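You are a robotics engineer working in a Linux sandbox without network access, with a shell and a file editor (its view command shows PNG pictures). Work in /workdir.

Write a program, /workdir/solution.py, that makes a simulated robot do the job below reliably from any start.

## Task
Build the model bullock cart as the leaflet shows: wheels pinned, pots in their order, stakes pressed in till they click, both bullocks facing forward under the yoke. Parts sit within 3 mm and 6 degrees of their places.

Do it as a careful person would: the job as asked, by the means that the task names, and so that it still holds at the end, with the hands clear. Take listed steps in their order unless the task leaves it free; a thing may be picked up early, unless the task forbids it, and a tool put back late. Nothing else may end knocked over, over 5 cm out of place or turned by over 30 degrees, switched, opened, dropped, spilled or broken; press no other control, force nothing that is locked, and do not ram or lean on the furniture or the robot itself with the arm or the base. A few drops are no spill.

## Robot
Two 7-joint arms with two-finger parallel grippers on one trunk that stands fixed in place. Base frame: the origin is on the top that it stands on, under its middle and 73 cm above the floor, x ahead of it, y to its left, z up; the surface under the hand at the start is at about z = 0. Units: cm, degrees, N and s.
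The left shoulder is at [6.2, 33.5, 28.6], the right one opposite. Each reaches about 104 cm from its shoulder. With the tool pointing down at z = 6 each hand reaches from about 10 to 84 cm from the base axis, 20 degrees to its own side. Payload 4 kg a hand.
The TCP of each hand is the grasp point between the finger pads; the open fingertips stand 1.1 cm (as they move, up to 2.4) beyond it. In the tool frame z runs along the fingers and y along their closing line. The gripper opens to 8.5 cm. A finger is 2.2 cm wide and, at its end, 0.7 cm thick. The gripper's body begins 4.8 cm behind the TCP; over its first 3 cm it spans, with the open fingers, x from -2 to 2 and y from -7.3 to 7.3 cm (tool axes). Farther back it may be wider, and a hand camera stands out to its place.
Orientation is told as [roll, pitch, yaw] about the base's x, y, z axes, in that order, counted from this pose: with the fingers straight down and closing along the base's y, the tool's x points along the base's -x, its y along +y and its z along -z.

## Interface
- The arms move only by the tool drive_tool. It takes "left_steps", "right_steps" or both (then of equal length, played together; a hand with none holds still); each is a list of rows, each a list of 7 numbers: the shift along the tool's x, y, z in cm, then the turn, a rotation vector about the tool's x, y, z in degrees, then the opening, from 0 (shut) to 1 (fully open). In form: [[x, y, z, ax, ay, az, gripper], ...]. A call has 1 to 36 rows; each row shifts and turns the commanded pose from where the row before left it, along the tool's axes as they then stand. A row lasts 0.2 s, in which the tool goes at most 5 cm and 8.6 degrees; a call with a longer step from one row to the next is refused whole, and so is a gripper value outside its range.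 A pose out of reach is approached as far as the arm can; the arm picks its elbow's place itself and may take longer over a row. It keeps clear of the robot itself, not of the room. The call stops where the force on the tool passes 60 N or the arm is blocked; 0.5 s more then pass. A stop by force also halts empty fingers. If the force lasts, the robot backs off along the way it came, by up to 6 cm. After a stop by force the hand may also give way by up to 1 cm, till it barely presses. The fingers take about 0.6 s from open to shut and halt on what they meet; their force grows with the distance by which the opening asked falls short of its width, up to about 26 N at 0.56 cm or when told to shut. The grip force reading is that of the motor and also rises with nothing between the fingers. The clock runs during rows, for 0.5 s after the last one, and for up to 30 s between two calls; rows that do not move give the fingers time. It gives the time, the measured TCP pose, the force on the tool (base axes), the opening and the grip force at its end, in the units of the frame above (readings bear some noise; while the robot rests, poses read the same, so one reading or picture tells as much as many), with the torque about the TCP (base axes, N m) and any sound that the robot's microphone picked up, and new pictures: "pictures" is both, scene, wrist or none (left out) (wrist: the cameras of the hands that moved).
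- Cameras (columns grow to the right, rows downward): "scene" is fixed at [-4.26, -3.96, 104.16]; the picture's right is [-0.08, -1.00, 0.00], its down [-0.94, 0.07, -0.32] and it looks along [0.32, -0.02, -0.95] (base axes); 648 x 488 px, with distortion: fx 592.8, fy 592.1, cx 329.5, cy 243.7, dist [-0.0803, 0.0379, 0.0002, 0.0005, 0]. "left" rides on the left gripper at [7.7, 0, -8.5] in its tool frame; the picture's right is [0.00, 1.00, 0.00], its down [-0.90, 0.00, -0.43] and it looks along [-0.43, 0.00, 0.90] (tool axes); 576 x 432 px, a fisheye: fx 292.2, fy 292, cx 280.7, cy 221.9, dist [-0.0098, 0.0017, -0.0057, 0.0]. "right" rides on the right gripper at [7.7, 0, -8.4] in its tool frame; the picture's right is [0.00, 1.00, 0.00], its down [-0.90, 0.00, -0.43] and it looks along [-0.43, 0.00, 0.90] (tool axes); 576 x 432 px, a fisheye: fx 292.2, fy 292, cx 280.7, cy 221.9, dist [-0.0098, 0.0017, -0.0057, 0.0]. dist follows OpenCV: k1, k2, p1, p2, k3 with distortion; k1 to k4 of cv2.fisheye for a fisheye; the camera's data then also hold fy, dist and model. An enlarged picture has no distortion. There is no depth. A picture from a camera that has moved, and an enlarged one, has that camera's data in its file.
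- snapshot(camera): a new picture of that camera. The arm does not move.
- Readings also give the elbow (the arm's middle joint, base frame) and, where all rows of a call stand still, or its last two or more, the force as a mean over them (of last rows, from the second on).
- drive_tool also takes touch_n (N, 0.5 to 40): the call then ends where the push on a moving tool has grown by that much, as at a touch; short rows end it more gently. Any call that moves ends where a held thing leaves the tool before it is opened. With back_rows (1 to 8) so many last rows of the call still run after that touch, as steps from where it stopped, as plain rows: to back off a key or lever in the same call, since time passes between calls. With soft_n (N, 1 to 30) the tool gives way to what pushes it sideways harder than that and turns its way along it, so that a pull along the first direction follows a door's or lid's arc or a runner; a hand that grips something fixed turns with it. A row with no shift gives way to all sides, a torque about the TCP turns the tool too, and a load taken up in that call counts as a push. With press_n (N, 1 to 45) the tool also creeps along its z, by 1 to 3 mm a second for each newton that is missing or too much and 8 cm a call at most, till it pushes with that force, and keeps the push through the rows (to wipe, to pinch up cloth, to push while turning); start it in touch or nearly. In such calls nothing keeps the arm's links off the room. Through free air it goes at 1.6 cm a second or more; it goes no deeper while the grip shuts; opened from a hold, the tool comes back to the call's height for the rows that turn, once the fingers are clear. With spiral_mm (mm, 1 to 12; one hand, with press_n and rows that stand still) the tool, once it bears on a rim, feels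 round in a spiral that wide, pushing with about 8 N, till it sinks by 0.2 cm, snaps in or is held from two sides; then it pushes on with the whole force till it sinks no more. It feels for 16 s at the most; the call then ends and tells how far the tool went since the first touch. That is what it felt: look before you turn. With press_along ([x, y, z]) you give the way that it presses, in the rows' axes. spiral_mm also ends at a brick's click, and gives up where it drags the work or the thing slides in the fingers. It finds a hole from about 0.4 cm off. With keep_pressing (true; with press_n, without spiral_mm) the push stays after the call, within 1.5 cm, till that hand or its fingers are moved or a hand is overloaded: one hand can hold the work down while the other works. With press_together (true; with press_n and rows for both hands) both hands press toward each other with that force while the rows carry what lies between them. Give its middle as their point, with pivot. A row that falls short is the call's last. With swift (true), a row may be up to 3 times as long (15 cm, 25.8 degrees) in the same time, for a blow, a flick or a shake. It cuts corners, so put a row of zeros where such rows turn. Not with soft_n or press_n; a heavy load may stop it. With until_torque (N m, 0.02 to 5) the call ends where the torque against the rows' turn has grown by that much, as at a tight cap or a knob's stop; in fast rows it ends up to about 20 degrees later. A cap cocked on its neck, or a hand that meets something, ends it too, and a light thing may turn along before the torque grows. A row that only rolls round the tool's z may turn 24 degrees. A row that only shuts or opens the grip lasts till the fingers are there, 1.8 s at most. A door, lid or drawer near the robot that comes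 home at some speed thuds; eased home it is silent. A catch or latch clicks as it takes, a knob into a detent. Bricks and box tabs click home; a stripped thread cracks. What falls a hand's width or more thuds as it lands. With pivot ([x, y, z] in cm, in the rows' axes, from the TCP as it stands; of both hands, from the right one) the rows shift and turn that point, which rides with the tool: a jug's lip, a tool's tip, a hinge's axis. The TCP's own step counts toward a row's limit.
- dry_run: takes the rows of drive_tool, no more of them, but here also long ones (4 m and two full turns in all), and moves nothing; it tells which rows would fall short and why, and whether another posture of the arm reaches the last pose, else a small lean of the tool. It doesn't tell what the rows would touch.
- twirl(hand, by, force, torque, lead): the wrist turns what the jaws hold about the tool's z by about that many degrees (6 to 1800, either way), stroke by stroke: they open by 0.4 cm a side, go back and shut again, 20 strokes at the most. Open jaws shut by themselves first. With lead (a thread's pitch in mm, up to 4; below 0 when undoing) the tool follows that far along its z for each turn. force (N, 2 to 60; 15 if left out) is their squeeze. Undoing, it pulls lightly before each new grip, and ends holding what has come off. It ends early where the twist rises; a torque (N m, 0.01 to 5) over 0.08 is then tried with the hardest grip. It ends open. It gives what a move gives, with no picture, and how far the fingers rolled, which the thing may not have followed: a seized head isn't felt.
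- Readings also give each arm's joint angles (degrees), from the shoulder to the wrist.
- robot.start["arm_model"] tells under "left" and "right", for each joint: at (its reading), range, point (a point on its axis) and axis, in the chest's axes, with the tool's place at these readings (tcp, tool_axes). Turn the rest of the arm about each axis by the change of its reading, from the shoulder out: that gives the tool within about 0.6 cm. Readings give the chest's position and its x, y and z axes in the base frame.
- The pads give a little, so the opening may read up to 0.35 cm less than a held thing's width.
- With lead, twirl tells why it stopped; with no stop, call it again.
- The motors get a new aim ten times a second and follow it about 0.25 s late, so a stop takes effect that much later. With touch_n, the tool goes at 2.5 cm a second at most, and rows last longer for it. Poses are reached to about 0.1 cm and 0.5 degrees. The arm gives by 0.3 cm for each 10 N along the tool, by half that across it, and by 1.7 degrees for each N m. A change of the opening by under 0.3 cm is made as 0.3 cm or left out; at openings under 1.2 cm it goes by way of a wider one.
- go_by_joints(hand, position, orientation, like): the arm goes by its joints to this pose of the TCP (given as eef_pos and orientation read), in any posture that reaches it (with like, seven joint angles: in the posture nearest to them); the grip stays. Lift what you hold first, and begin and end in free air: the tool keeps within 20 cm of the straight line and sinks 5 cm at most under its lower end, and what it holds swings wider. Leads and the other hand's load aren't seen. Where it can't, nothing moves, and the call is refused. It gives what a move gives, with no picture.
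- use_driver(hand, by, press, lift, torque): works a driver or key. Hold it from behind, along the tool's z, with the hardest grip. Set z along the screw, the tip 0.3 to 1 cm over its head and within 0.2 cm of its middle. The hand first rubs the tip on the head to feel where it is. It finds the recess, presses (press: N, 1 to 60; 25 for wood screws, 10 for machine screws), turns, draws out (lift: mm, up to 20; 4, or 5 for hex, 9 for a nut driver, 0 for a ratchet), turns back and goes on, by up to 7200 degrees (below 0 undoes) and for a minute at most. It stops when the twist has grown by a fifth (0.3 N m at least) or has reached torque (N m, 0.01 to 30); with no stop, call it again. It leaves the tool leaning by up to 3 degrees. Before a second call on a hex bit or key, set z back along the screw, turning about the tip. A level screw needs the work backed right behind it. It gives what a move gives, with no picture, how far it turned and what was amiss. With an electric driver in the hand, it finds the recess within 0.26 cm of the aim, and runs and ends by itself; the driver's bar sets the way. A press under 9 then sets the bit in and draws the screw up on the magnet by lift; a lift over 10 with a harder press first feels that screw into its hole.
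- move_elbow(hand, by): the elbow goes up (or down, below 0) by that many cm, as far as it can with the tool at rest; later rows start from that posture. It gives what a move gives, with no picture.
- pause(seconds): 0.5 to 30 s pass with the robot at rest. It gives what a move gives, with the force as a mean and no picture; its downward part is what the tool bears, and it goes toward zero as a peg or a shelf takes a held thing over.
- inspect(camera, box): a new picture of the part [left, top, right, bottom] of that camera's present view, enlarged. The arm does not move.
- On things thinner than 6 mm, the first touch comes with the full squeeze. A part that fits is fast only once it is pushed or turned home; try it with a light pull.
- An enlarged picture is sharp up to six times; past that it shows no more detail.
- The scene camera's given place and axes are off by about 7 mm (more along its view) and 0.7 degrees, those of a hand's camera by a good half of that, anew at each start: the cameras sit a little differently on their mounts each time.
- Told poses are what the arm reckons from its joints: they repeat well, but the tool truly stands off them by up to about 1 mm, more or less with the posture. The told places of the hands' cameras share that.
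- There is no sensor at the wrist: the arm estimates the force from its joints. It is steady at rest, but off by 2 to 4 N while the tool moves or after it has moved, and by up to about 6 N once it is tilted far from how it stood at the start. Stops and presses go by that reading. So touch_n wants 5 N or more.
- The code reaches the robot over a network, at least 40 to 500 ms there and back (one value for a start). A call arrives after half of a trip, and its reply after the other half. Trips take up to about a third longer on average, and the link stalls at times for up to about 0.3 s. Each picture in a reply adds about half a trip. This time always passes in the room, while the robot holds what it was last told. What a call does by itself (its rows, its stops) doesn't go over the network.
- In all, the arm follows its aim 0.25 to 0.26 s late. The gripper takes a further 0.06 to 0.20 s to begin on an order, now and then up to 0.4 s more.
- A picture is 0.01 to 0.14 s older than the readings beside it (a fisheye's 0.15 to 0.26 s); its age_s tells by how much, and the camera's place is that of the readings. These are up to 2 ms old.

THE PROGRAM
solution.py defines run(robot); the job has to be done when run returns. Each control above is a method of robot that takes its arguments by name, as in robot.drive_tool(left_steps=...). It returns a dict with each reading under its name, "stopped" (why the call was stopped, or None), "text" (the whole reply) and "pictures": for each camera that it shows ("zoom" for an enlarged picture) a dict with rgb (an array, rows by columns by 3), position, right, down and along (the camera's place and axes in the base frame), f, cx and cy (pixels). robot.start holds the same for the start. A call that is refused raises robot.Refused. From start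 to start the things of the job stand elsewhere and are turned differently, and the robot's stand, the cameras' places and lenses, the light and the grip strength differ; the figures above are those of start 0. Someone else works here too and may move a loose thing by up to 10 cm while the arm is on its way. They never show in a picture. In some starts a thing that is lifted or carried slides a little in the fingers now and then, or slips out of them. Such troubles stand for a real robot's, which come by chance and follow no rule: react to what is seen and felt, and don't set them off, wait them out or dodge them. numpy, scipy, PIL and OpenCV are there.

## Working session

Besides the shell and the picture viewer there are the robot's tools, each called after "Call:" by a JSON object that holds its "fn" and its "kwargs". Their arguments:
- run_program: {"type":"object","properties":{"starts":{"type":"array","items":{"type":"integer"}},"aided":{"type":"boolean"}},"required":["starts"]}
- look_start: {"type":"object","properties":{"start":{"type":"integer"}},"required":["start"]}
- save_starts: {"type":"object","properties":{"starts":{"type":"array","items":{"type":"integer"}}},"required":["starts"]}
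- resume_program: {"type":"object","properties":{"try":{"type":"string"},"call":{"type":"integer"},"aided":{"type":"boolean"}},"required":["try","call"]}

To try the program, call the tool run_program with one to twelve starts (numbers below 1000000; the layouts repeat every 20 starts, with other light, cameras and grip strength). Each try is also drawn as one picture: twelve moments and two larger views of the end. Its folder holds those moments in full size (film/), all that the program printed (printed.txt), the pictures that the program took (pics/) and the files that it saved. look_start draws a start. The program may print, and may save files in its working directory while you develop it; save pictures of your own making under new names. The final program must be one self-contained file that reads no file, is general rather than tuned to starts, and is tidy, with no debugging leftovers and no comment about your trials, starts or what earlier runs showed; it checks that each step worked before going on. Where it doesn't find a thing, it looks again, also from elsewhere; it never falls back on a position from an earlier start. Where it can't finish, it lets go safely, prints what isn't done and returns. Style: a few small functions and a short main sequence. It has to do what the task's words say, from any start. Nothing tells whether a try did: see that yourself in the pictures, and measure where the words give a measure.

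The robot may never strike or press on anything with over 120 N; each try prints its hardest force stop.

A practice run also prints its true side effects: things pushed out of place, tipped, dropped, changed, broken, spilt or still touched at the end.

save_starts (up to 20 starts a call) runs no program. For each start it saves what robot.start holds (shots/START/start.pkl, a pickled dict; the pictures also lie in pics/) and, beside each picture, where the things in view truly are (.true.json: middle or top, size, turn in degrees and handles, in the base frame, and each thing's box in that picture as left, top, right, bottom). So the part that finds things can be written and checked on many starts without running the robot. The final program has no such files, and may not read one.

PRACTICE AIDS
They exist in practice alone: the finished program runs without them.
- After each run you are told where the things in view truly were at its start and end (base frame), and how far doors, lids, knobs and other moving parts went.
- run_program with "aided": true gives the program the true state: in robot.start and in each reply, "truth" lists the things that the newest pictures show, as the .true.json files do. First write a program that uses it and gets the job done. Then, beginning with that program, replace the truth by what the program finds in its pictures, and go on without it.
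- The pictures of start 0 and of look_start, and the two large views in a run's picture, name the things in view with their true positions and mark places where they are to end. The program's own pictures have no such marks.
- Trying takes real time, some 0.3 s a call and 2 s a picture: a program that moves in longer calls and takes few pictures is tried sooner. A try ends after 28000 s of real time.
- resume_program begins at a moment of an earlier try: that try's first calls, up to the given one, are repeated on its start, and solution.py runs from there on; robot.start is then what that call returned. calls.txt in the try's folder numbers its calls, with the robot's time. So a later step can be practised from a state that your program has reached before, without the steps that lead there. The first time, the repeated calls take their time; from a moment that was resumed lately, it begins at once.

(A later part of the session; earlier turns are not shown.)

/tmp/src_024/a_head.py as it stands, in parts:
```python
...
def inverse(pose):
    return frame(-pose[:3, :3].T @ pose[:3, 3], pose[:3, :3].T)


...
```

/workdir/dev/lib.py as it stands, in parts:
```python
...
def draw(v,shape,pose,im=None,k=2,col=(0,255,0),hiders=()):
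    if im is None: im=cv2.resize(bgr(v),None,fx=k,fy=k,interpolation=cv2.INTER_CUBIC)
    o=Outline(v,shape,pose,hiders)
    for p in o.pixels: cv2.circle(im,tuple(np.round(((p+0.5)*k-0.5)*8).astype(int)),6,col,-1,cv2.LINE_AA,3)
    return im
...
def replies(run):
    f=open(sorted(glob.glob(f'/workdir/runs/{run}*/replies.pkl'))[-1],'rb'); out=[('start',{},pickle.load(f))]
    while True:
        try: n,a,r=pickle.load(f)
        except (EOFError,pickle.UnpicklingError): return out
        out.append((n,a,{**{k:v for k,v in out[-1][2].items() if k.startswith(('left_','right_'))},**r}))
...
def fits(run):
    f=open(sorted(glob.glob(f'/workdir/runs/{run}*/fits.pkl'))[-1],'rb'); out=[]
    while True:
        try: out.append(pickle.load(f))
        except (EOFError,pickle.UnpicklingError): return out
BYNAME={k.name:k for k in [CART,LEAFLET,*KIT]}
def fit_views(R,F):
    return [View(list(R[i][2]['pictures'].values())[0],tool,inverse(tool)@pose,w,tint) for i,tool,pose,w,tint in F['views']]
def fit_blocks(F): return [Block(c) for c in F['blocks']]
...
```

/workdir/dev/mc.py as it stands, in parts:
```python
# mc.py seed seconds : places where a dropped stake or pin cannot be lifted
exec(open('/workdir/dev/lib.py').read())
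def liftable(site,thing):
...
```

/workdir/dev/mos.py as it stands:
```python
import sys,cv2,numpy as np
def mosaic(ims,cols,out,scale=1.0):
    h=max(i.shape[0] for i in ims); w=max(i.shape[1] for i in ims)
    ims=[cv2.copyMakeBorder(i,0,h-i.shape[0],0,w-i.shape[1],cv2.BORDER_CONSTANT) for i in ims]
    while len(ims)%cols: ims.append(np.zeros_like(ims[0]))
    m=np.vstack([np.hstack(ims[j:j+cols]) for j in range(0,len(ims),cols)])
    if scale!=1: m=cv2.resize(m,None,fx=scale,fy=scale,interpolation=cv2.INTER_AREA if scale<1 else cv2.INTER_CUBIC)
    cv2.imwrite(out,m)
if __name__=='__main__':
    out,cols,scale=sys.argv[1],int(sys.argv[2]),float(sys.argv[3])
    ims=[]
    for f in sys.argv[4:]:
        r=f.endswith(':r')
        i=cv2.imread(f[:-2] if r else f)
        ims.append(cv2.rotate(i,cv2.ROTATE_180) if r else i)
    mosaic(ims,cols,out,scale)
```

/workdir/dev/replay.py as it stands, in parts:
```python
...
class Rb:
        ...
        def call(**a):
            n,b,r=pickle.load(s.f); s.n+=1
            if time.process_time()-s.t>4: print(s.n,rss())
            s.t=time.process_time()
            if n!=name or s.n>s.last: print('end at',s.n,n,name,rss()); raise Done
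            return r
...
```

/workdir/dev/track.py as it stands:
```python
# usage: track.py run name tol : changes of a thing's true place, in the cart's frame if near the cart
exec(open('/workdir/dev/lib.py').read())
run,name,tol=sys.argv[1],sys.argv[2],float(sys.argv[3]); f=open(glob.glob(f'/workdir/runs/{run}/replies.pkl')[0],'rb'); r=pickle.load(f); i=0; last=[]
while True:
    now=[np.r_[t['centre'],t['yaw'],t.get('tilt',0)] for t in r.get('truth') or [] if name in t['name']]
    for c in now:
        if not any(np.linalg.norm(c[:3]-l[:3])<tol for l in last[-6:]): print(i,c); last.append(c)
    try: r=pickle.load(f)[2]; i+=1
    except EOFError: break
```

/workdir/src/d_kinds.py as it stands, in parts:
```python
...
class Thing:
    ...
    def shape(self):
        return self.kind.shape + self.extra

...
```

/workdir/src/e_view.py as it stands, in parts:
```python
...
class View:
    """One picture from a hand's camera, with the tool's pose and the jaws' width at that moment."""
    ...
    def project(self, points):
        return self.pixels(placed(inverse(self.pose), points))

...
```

```bash
cd /workdir; cat > dev/show.sh <<'EOF'
#!/bin/bash
awk -v a=$2 -v b=$3 '/^ +#[0-9]+/{n=substr($1,2)+0} n>=a && n<=b' /workdir/runs/$1/log.txt | cut -c1-${4:-150}
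EOF
chmod +x dev/show.sh; dev/show.sh 030_start18 622 629; dev/show.sh 030_start18 655 727 | grep "find\|==\|!!\|_way\|heard\|handover" ; dev/show.sh 030_start18 712 727 135;  dev/show.sh 030_start18 728 800 | grep "fit stake\|fit cart\|find\|==\|!!" | cut -c1-140 | head -24; python3 dev/track.py 030_start18 stake 0.25 | head -30
```

```text
   #622 inspect right 
  fit teal pot mark 0.69 at [ 24.81 -12.03   7.67] step [ 0.07 -0.02  0.01  0.   -0.53 -0.  ]
  fit teal pot mark 0.69 at [ 24.82 -12.03   7.67] step [ 0.07 -0.02  0.01  0.01 -0.55 -0.  ]
   #623 r 4r  [ 24.67 -12.02  19.06] [   0.2    0.6 -131.6] F [1.1 0.6 0.6] w 3.31 
== fill 7 stake [-6.  -3.2  8.5] call 623
  direct_way 0.00 l w1.19 0.1s
   #624 r 1r  [ 24.67 -12.02  19.02] [   0.2    0.5 -131.6] F [1.2 0.5 1. ] w 3.31 
   #625 r 21r  [ 28.85 -54.87  45.06] [  0.2   0.1 179.6] F [2.2 0.5 0.3] w 3.31 
   #626 l 1r  [28.85 21.2  44.98] [   0.1    0.1 -179.7] F [ 0.9 -0.1  0.2] w 2.53 
   #627 l 15r  [37.46 21.49 13.06] [ -0.1   0.  164.8] F [-1.5  0.3  0.5] w 2.53 
   #628 l 1r  [37.52 21.57 10.27] [ -0.1   0.  164.8] F [-0.4  1.3  3. ] w 2.53 
   #629 snapshot left 
  fit stake mark 0.05 at [37.7  21.22  1.5 ] step [ 0.19 -0.29 -0.    0.02 -0.01  0.  ]
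  fit stake mark 0.05 at [37.69 21.23  1.5 ] step [ 0.18 -0.29 -0.    0.02 -0.    0.  ]
!! trouble 7 the stake is not where it was call 629 ['fetch', 'grasp']
>> Trying again: the stake is not where it was.
== free call 629
== fill 7 stake [-6.  -3.2  8.5] call 657
  find stake got [([37.6, 22.1, 1.5], [0.0, 0.0, 1.0], np.int64(3))] marks [0.54, 0.52, 0.46, 0.45, 0.37, 0.09, 0.09, 0.08] 2.5s
  direct_way 0.00 l w1.19 0.0s
   #702 l 1r  [20.76 -1.68 15.42] [  0.1   0.2 108.3] F [ 1.5 -0.1 14.5] w 0.0  heard: snap
== fill 8 stake [ 0.  -3.2  8.5] call 704
  direct_way 0.16 l w1.19 0.3s
!! trouble 8 the stake is not seen in its place call 727 ['let_go', 'seen_in']
== free call 727
   #712 l 1r  [33.52 21.77  5.32] [  0.1  -0.3 150.1] F [-1.  -1.2  0.7] w 1.2 
   #713 l 5r  [33.55 21.78  9.37] [  0.2  -0.2 150.2] F [-0.5  0.3  0.3] w 1.2 
   #714 inspect left 
  fit stake mark 0.07 at [0.11 0.01 3.82] step [ 0.1   0.01  0.    0.17 -0.   -0.  ]
  fit stake mark 0.03 at [-0.28 -0.01  3.62] step [-0.28 -0.01 -0.21 -0.1  -6.83  0.  ]
  fit stake mark 0.08 at [0.06 0.01 4.14] step [ 0.05  0.01  0.02  0.4   5.7  -0.  ]
  fit stake mark 0.09 at [-0.16  0.01  4.5 ] step [-0.17  0.01  0.08  0.35  4.35 -0.  ]
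   #715 l 1r  [33.55 21.78  9.33] [  0.2  -0.3 150.1] F [-0.6  0.3  0.2] w 1.2 
   #716 l 28r  [20.52 -7.7  21.02] [ 0.4 -5.   2.9] F [-0.4  0.1  0. ] w 1.2 
   #717 inspect left 
  fit stake mark 0.11 at [-0.16  0.02  4.5 ] step [ 0.    0.   -0.   -0.08  0.    0.01]
  fit stake mark 0.09 at [-0.02  0.02  4.37] step [ 0.14  0.   -0.13 -0.15  3.61  0.03]
  fit stake mark 0.14 at [-0.18  0.02  4.64] step [-0.05  0.01 -0.16 -0.2   1.6   0.03]
  fit stake mark 0.13 at [-0.44  0.02  5.06] step [-0.33  0.   -0.04 -0.09 -2.44 -0.01]
   #718 snapshot left 
  fit cart mark 0.60 at [24.44 -7.45 -0.01] step [-0.   -0.04 -0.01  0.13 -0.09  0.02]
   #719 l 5r  [20.74 -7.73 14.17] [ 0.4 -4.9  2.9] F [-1.2 -0.7  1.5] w 1.2 
   #720 inspect left 
  fit stake mark 0.12 at [-0.17  0.02  4.5 ] step [-0.01  0.01  0.   -0.1  -0.    0.01]
  fit stake mark 0.13 at [-0.2   0.03  4.52] step [-0.04  0.01  0.02 -0.16 -0.36  0.01]
  fit stake mark 0.09 at [0.04 0.02 4.78] step [ 0.17  0.   -0.02 -0.14  7.15  0.04]
  fit stake mark 0.09 at [-0.01  0.02  5.11] step [ 0.1   0.    0.01 -0.09  5.55  0.03]
   #721 snapshot left 
  fit cart mark 0.63 at [24.46 -7.46 -0.02] step [ 0.02 -0.   -0.02  0.08 -0.02 -0.07]
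   #722 l 1r  [20.74 -7.73 13.84] [ 0.  -4.5  3.5] F [-1.8 -0.5  1.4] w 1.2 
   #723 l 4r {'touch_n': 8} [20.75 -7.68 13.02] [ 0.1 -4.6  3.1] F [-0.2  0.1  3.3] w 1.2 
   #724 l 1r  [20.75 -7.68 13.02] [ 0.  -4.6  3.1] F [-0.3  0.1  3.3] w 1.2 
   #725 l 1r  [20.77 -7.71 12.83] [ 0.3 -4.5  3.1] F [-0.5 -0.1  0.3] w 2.05 
   #726 snapshot left 
  fit cart mark 0.56 at [24.44 -7.42 -0.04] step [-0.03  0.04 -0.04  0.06  0.01  0.1 ]
   #727 inspect left 
  fit stake mark 0.06 at [21.24 -7.6   8.46] step [-0.01  0.01 -0.   -1.64 -0.39 -0.  ]
  fit stake mark 0.06 at [21.24 -7.6   8.46] step [-0.    0.01 -0.   -1.83 -1.34 -0.  ]
!! trouble 8 the stake is not seen in its place call 727 ['let_go', 'seen_in']
>> Trying again: the stake is not seen in its place.
== free call 727
  fit cart mark 0.52 at [24.46 -7.45 -0.09] step [ 0.03 -0.03 -0.09  0.1  -0.02 -0.11]
  fit stake mark 0.52 at [20.9  -1.58  8.35] step [-0.04  0.07 -0.06  0.97  0.45  0.  ]
  fit stake mark 0.05 at [20.98 -7.62  8.47] step [-0.28  0.02  0.06 -2.33  5.51  0.01]
  fit stake mark 0.05 at [21.01 -7.63  8.65] step [-0.26  0.01 -0.01 -2.39  4.78  0.01]
  fit stake mark 0.05 at [20.99 -7.67  8.84] step [-0.27 -0.03 -0.07 -2.29  5.85  0.01]
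  fit stake mark 0.04 at [21.04 -7.66  9.13] step [-0.22 -0.02 -0.02 -0.6   3.6   0.01]
== fill 8 stake [ 0.  -3.2  8.5] call 755
  find stake got [([20.7, -7.7, 9.1], [-0.22, 0.97, 0.0], 0)] marks [0.07, 0.07, 0.07, 0.06, 0.03, 0.02, 0.0, 0.0] 1.8s
  find stake got [([20.9, -7.9, 1.5], [0.0, 0.0, 1.0], 0)] marks [0.07, 0.06, 0.06, 0.06, 0.05, 0.05, 0.05, 0.05] 5.4s
  find stake got [([21.2, -7.6, 1.5], [0.0, 0.0, 1.0], 0)] marks [0.06, 0.06, 0.06, 0.05, 0.05, 0.05, 0.04, 0.04] 5.6s
0 [15.5 21.4  3.5  1.   0. ]
0 [19.9 21.4  3.5  1.   0. ]
0 [24.3 21.4  3.5  1.   0. ]
405 [24.4 21.7  3.5  0.   0. ]
454 [15.6 21.7  3.5  1.   0. ]
454 [20.  21.7  3.5 -1.   0. ]
465 [28.8 21.9  3.5 -1.   0. ]
```

View /workdir/runs/030_start18/film.png

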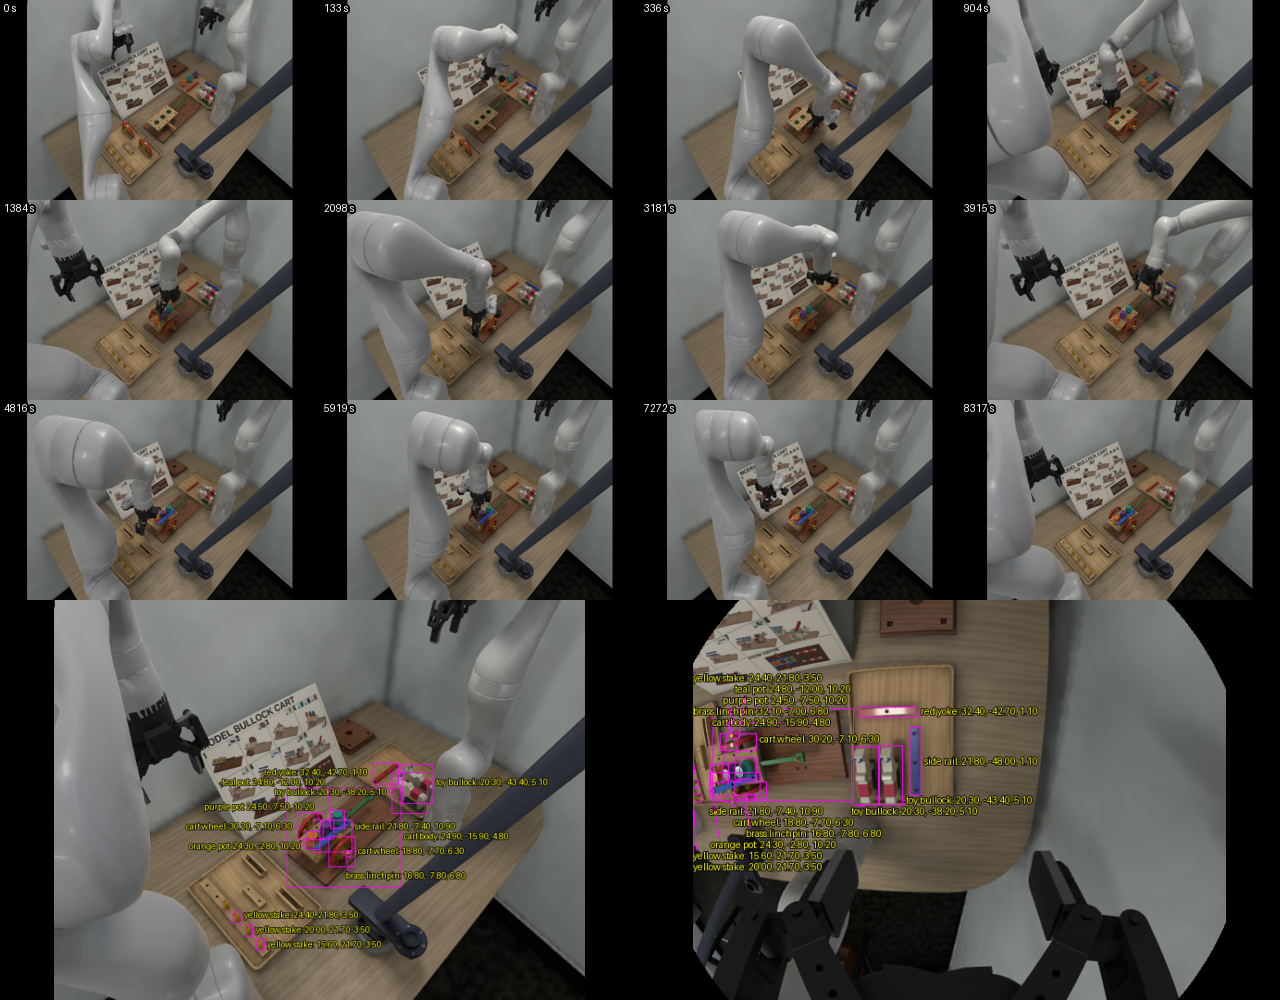

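```bash
cd /workdir; dev/show.sh 030_start18 705 712 135; cat > dev/pic.py <<'EOF'
# pic.py run call... : pictures of these calls with the best fit drawn
exec(open('/workdir/dev/lib.py').read())
run=sys.argv[1]; calls=[int(a) for a in sys.argv[2:]]
f=open(f'/workdir/runs/{run}/replies.pkl','rb'); pickle.load(f); P={}
for i in range(1,max(calls)+1):
    r=pickle.load(f)[2]
    if i in calls: P[i]=list(r['pictures'].values())[0]
g=open(f'/workdir/runs/{run}/fits.pkl','rb'); F={}
while True:
    try: x=pickle.load(g)
    except Exception: break
    if x['call']>max(calls)+60: break
    for v in x['views']:
        if v[0] in calls and len(x['views'])==1 and (v[0] not in F or x['mark']>F[v[0]]['mark']): F[v[0]]=x
ims=[]
for i in calls:
    im=cv2.cvtColor(np.uint8(P[i]['rgb']),cv2.COLOR_RGB2BGR)
    if i in F:
        x=F[i]; _,tool,pose,w,tint=x['views'][0]; v=View(P[i],tool,inverse(tool)@pose,w,tint); im=draw(v,BYNAME[x['kind']].shape,x['after'],k=2)
        if v.bend is not None and x['kind']!='cart':
            c=(v.project(x['after'][:3,3])*2).astype(int).clip(150,[1000,710]); im=im[c[1]-150:c[1]+150,c[0]-150:c[0]+150]
    im=cv2.resize(im,(400,400*im.shape[0]//im.shape[1])); im=np.pad(im,((0,400-im.shape[0]),(0,0),(0,0))) if im.shape[0]<400 else im[:400]
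    cv2.putText(im,str(i),(5,20),0,0.7,(255,255,255),2); ims.append(im)
while len(ims)%3: ims.append(0*ims[0])
cv2.imwrite('/workdir/v/pic.png',np.vstack([np.hstack(ims[k:k+3]) for k in range(0,len(ims),3)]))
EOF
python3 dev/pic.py 030_start18 708 711 714 720 727 726
```

```text
   #705 l 1r  [20.53 -1.5  20.16] [  0.1  -0.4 108. ] F [0.  0.4 0.2] w 2.48 
   #706 l 12r  [33.05 21.52 12.96] [  0.3  -0.3 150.3] F [0.5 1.9 0.6] w 2.48 
   #707 l 1r  [33.13 21.44 10.26] [ -0.3  -0.3 149.7] F [-0.7  1.5  1.6] w 2.48 
   #708 snapshot left 
  fit stake mark 0.05 at [33.49 21.46  1.5 ] step [ 0.37  0.   -0.    0.01  0.01  0.  ]
  fit stake mark 0.13 at [33.5  21.76  1.5 ] step [ 0.37  0.31 -0.    0.01 -0.03 -0.  ]
   #709 l 1r  [33.48 21.76  7.46] [ -0.2   0.3 150.2] F [-0.5  0.   0.3] w 2.48 
   #710 l 5r {'touch_n': 9} [33.51 21.76  5.31] [  0.2  -0.3 150.2] F [-1.2 -1.6  0.6] w 2.48 
   #711 snapshot left 
  fit stake mark 0.25 at [33.48 21.83  1.5 ] step [-0.01  0.07 -0.   -0.02  0.01  0.  ]
  fit stake mark 0.25 at [33.49 21.83  1.5 ] step [-0.    0.07 -0.   -0.02 -0.01 -0.  ]
   #712 l 1r  [33.52 21.77  5.32] [  0.1  -0.3 150.1] F [-1.  -1.2  0.7] w 1.2 
```

View /workdir/v/pic.png

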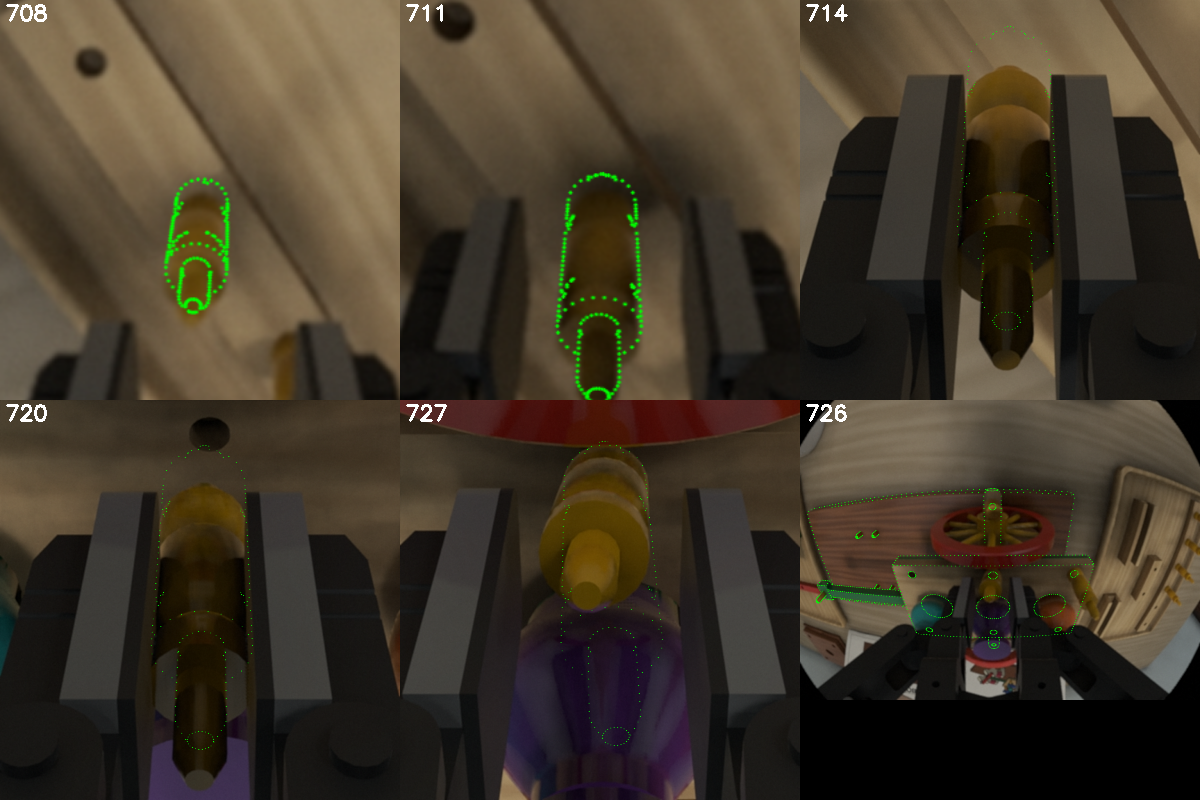

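```bash
cd /workdir; dev/show.sh 030_start7 205 219 140 | grep "find\|_way\|!!"; dev/show.sh 030_start10 222 228 120 | grep -v fit; dev/show.sh 030_start10 262 272 120 | grep -v "fit\|snap";  dev/show.sh 030_start10 302 310 130; for s in 2:217 16:305 16:354 18:406 10:361 7:859; do echo $s; dev/show.sh 030_start${s%:*} $((${s#*:}-4)) ${s#*:} 130 | grep -v "snapshot\|!!\|>>\|==" | tail -4; done
```

```text
  find linchpin got [([52.3, -5.7, 0.6], [0.5, 0.87, 0.02], np.int64(3))] marks [0.34, 0.27, 0.27, 0.23, 0.18, 0.17, 0.15, 0.13] 1.7s
  find linchpin got [([52.3, -5.7, 0.6], [0.51, 0.86, -0.0], np.int64(6))] marks [0.42, 0.31, 0.28, 0.28, 0.27, 0.26, 0.25, 0.23] 4.2s
  direct_way none 5.1s
  rescue_way none 99.4s
!! trouble 3 there was no way to take the linchpin call 219 ['fetch', 'choose']
   #222 inspect left 
  handover none  0.8s
!! trouble 3 the linchpin cannot be handed over call 222 ['fetch', 'pass_over']
>> Trying again: the linchpin cannot be handed over.
== free call 222
   #223 l 3r  [37.97  9.53 13.14] [  0.  15. 121.] F [ 0.1 -1.7  1.3] w 1.2 
   #224 l 20r  [ 13.95 -25.06   6.95] [-0.3 15.3 90.1] F [ 0.1 -0.7  0.6] w 1.2 
   #225 l 1r  [ 13.99 -25.18   5.94] [ 0.4 15.1 89.8] F [1.1 0.2 1. ] w 1.2 
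   #226 l 7r {'touch_n': 7} [ 14.   -25.23   2.97] [ 0.3 15.  90.2] F [-0.3  0.   0.3] w 1.2 
   #227 l 1r  [ 13.97 -25.18   2.98] [-0.1 14.8 90.2] F [-0.9 -0.9  1.6] w 2.48 
   #228 l 4r  [ 13.99 -23.85   7.85] [-0.1 14.8 90.2] F [ 0.  -0.2  1.2] w 2.48 
   #262 l 1r  [ 16.32 -23.91  18.12] [-0.2 20.4 29.6] F [-1.3 -0.7  2.4] w 8.53 
   #263 l 24r  [ 16.53 -26.75  33.94] [ -0.2   0.  150.1] F [ 0.3 -0.2  1.3] w 8.53 
   #264 l 6r  [ 16.52 -26.7   18.06] [ -0.1   0.  150. ] F [-0.2 -0.6  1.7] w 8.53 
   #266 l 6r  [ 16.58 -26.68  33.05] [ -0.1   0.  150. ] F [ 0.9  0.3 -0.1] w 8.53 
   #267 l 15r  [ 16.58 -23.73  18.  ] [   0.1   -0.1 -149.7] F [ 1.9 -0.1  0.5] w 8.53 
   #268 l 1r  [ 16.56 -23.75  17.99] [   0.1   -0.1 -150.3] F [ 1.5 -0.3  1.1] w 8.53 
  find linchpin got [([13.7, -25.0, 0.6], [0.04, -1.0, -0.0], np.int64(3))] marks [0.57, 0.57, 0.56, 0.53, 0.51, 0.49, 0
  direct_way none 6.0s
  handover 4.02 r w1.19 [26.  0. 28.] 2.0s
  rescue_way 0.55 l w0.40 42.7s
   #270 l 1r  [ 16.57 -23.75  18.  ] [   0.1   -0.1 -150.3] F [ 1.6 -0.2  0.9] w 1.68 
   #271 l 36r  [ 13.88 -23.58  23.83] [-0.3 -0.4 96.6] F [-0.8 -0.2  2.7] w 1.68 
   #272 l 4r  [ 13.86 -23.57  19.29] [-0.3 -0.3 94.9] F [-0.1  0.4  1.6] w 1.68 
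!! trouble 3 the left hand did not get to [ 13.7 -23.7   8. ] call 272 ['fetch', 'go', '_hover', 'hover']
>> Trying again: the left hand did not get to [ 13.7 -23.7   8. ].
== free call 272
   #302 l 1r  [ 39.91 -15.95  24.46] [   0.2    0.  -149.9] F [-0.3 -0.7  1.9] w 1.68 
   #303 l 28r  [ 13.6  -21.76  13.27] [ 0.3 14.9 92.1] F [-0.8  1.1  1.4] w 1.68 
   #304 l 2r  [ 13.62 -21.82   7.68] [ 0.  15.3 92. ] F [-0.4  1.2  0.2] w 1.68 
   #305 snapshot left 
  fit linchpin mark 0.38 at [ 13.86 -25.07   0.59] step [ 0.11 -0.07 -0.    0.    0.   -4.73]
  fit linchpin mark 0.38 at [ 13.85 -25.07   0.59] step [ 0.11 -0.07 -0.    0.01  0.   -4.6 ]
   #306 l 1r  [ 13.99 -22.61   4.84] [-0.1 14.9 87.4] F [0.6 0.6 1.3] w 1.68 
   #307 l 4r {'touch_n': 9} [ 13.88 -23.18   2.89] [-0.2 14.9 87.4] F [0.4 0.8 0.1] w 1.68 
   #308 snapshot left 
  fit linchpin mark 0.39 at [ 13.79 -25.     0.59] step [-0.07  0.06 -0.    0.   -0.    2.44]
  fit linchpin mark 0.43 at [ 13.79 -25.     0.59] step [-0.07  0.06 -0.    0.   -0.    2.01]
   #309 l 1r  [ 13.89 -23.18   2.93] [-0.2 15.  87.4] F [0.4 0.8 0.1] w 0.0 
   #310 l 1r  [ 13.89 -23.18   2.93] [-0.2 15.  87.4] F [0.3 0.8 0. ] w 1.68 
!! trouble 3 the jaws did not shut on the linchpin call 310 ['fetch', 'grasp', 'shut_on']
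>> Trying again: the jaws did not shut on the linchpin.
== free call 310
2:217
  fit linchpin mark 0.85 at [30.31 20.92  1.19] step [ 0.03  0.04  0.    0.    0.   -2.03]
  fit linchpin mark 0.85 at [30.31 20.92  1.19] step [ 0.03  0.04  0.    0.01  0.   -2.01]
   #216 l 1r  [31.   20.94  3.56] [  0.1 -14.6 167.5] F [-0.7 -1.2  0. ] w 1.24 
   #217 l 1r  [30.99 20.96  3.44] [  0.1 -14.6 167.5] F [-0.2 -1.  -0.7] w 4.17 
16:305
  fit linchpin mark 0.52 at [44.93 14.75  1.19] step [-0.08 -0.21 -0.   -0.    0.   -6.59]
  fit linchpin mark 0.53 at [44.93 14.75  1.19] step [-0.08 -0.2  -0.   -0.    0.   -6.62]
   #304 l 1r  [43.82 14.71  3.74] [   0.1    0.2 -171.4] F [-1.5  1.   3.6] w 0.0 
   #305 l 1r  [43.8  14.71  3.61] [   0.1    0.1 -171.4] F [-1.2  0.6  2.2] w 1.68 
16:354
  fit linchpin mark 0.53 at [45.01 15.3   1.19] step [ 0.04  0.   -0.   -0.    0.01  2.82]
  fit linchpin mark 0.55 at [45.   15.34  1.19] step [ 0.03  0.04 -0.   -0.    0.01 -0.56]
   #353 l 1r  [43.66 15.06  3.7 ] [  -0.3    0.1 -169.6] F [-2.   0.8  4.6] w 0.0 
   #354 l 1r  [43.65 15.07  3.68] [  -0.3    0.1 -169.6] F [-0.1  1.1  1.9] w 1.68 
18:406
  fit linchpin mark 0.26 at [29.92  8.    1.54] step [ 0.11 -0.08  0.    0.64 -0.31 -7.8 ]
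  fit linchpin mark 0.27 at [29.92  8.    1.54] step [ 0.12 -0.07  0.    0.62 -0.3  -7.5 ]
   #405 l 1r  [29.11  7.53  4.15] [   5.4   -1.1 -115.9] F [-2.4 -0.6  5.7] w 0.0 
   #406 l 1r  [29.08  7.55  4.17] [   5.4   -1.1 -115.9] F [-0.7  0.8  0.5] w 4.12 
10:361
  fit linchpin mark 0.62 at [ 13.74 -25.19   0.59] step [-0.02  0.04 -0.    0.01 -0.    2.33]
  fit linchpin mark 0.62 at [ 13.74 -25.19   0.59] step [-0.02  0.04 -0.    0.01 -0.    2.34]
   #360 l 1r  [ 13.93 -23.86   3.03] [  0.   -0.1 -96.4] F [0.6 0.2 1.2] w 0.0 
   #361 l 1r  [ 13.93 -23.86   3.02] [  0.   -0.1 -96.4] F [0.3 0.  0.4] w 1.68 
7:859
  fit stake mark 0.66 at [38.06 11.47  3.39] step [-0.02 -0.03 -0.   -0.07  0.04  0.22]
  fit stake mark 0.66 at [38.06 11.47  3.39] step [-0.02 -0.03 -0.   -0.07  0.04  0.21]
   #858 l 1r  [38.04 12.23  5.94] [ 0.1 10.4 89.3] F [-1.8  2.1  5.7] w 0.0 
   #859 l 1r  [38.03 12.23  5.95] [ 0.1 10.4 89.2] F [-0.6  0.2  1.5] w 2.48 
```

```bash
cd /workdir; python3 dev/pic.py 030_start10 305 308 359 && cp v/pic.png v/pic1.png; python3 dev/pic.py 030_start16 303 352 349 && cp v/pic.png v/pic2.png; python3 -c "
import cv2,numpy as np
cv2.imwrite('/workdir/v/pic.png',np.vstack([cv2.imread('/workdir/v/pic%d.png'%k) for k in(1,2)]))"
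```

```text
(no output)
```

```bash
cd /workdir; ls; wc -l src/*; cat build.sh; ls runs 2>/dev/null | tail -5
```

```text
__pycache__
build.sh
dev
pics
runs
shots
solution.py
src
start0
v
   72 src/a_head.py
  156 src/b_shape.py
  119 src/c_parts.py
  116 src/d_kinds.py
  164 src/e_view.py
  134 src/f_find.py
  164 src/g_arm.py
  215 src/h_plan.py
  223 src/i_site.py
  372 src/j_work.py
 1735 total
#!/bin/bash
cd /workdir; cat src/[a-z]_*.py "$@" > solution.py; python3 -m py_compile solution.py && wc -l solution.py
030_start16
030_start18
030_start2
030_start5
030_start7
```

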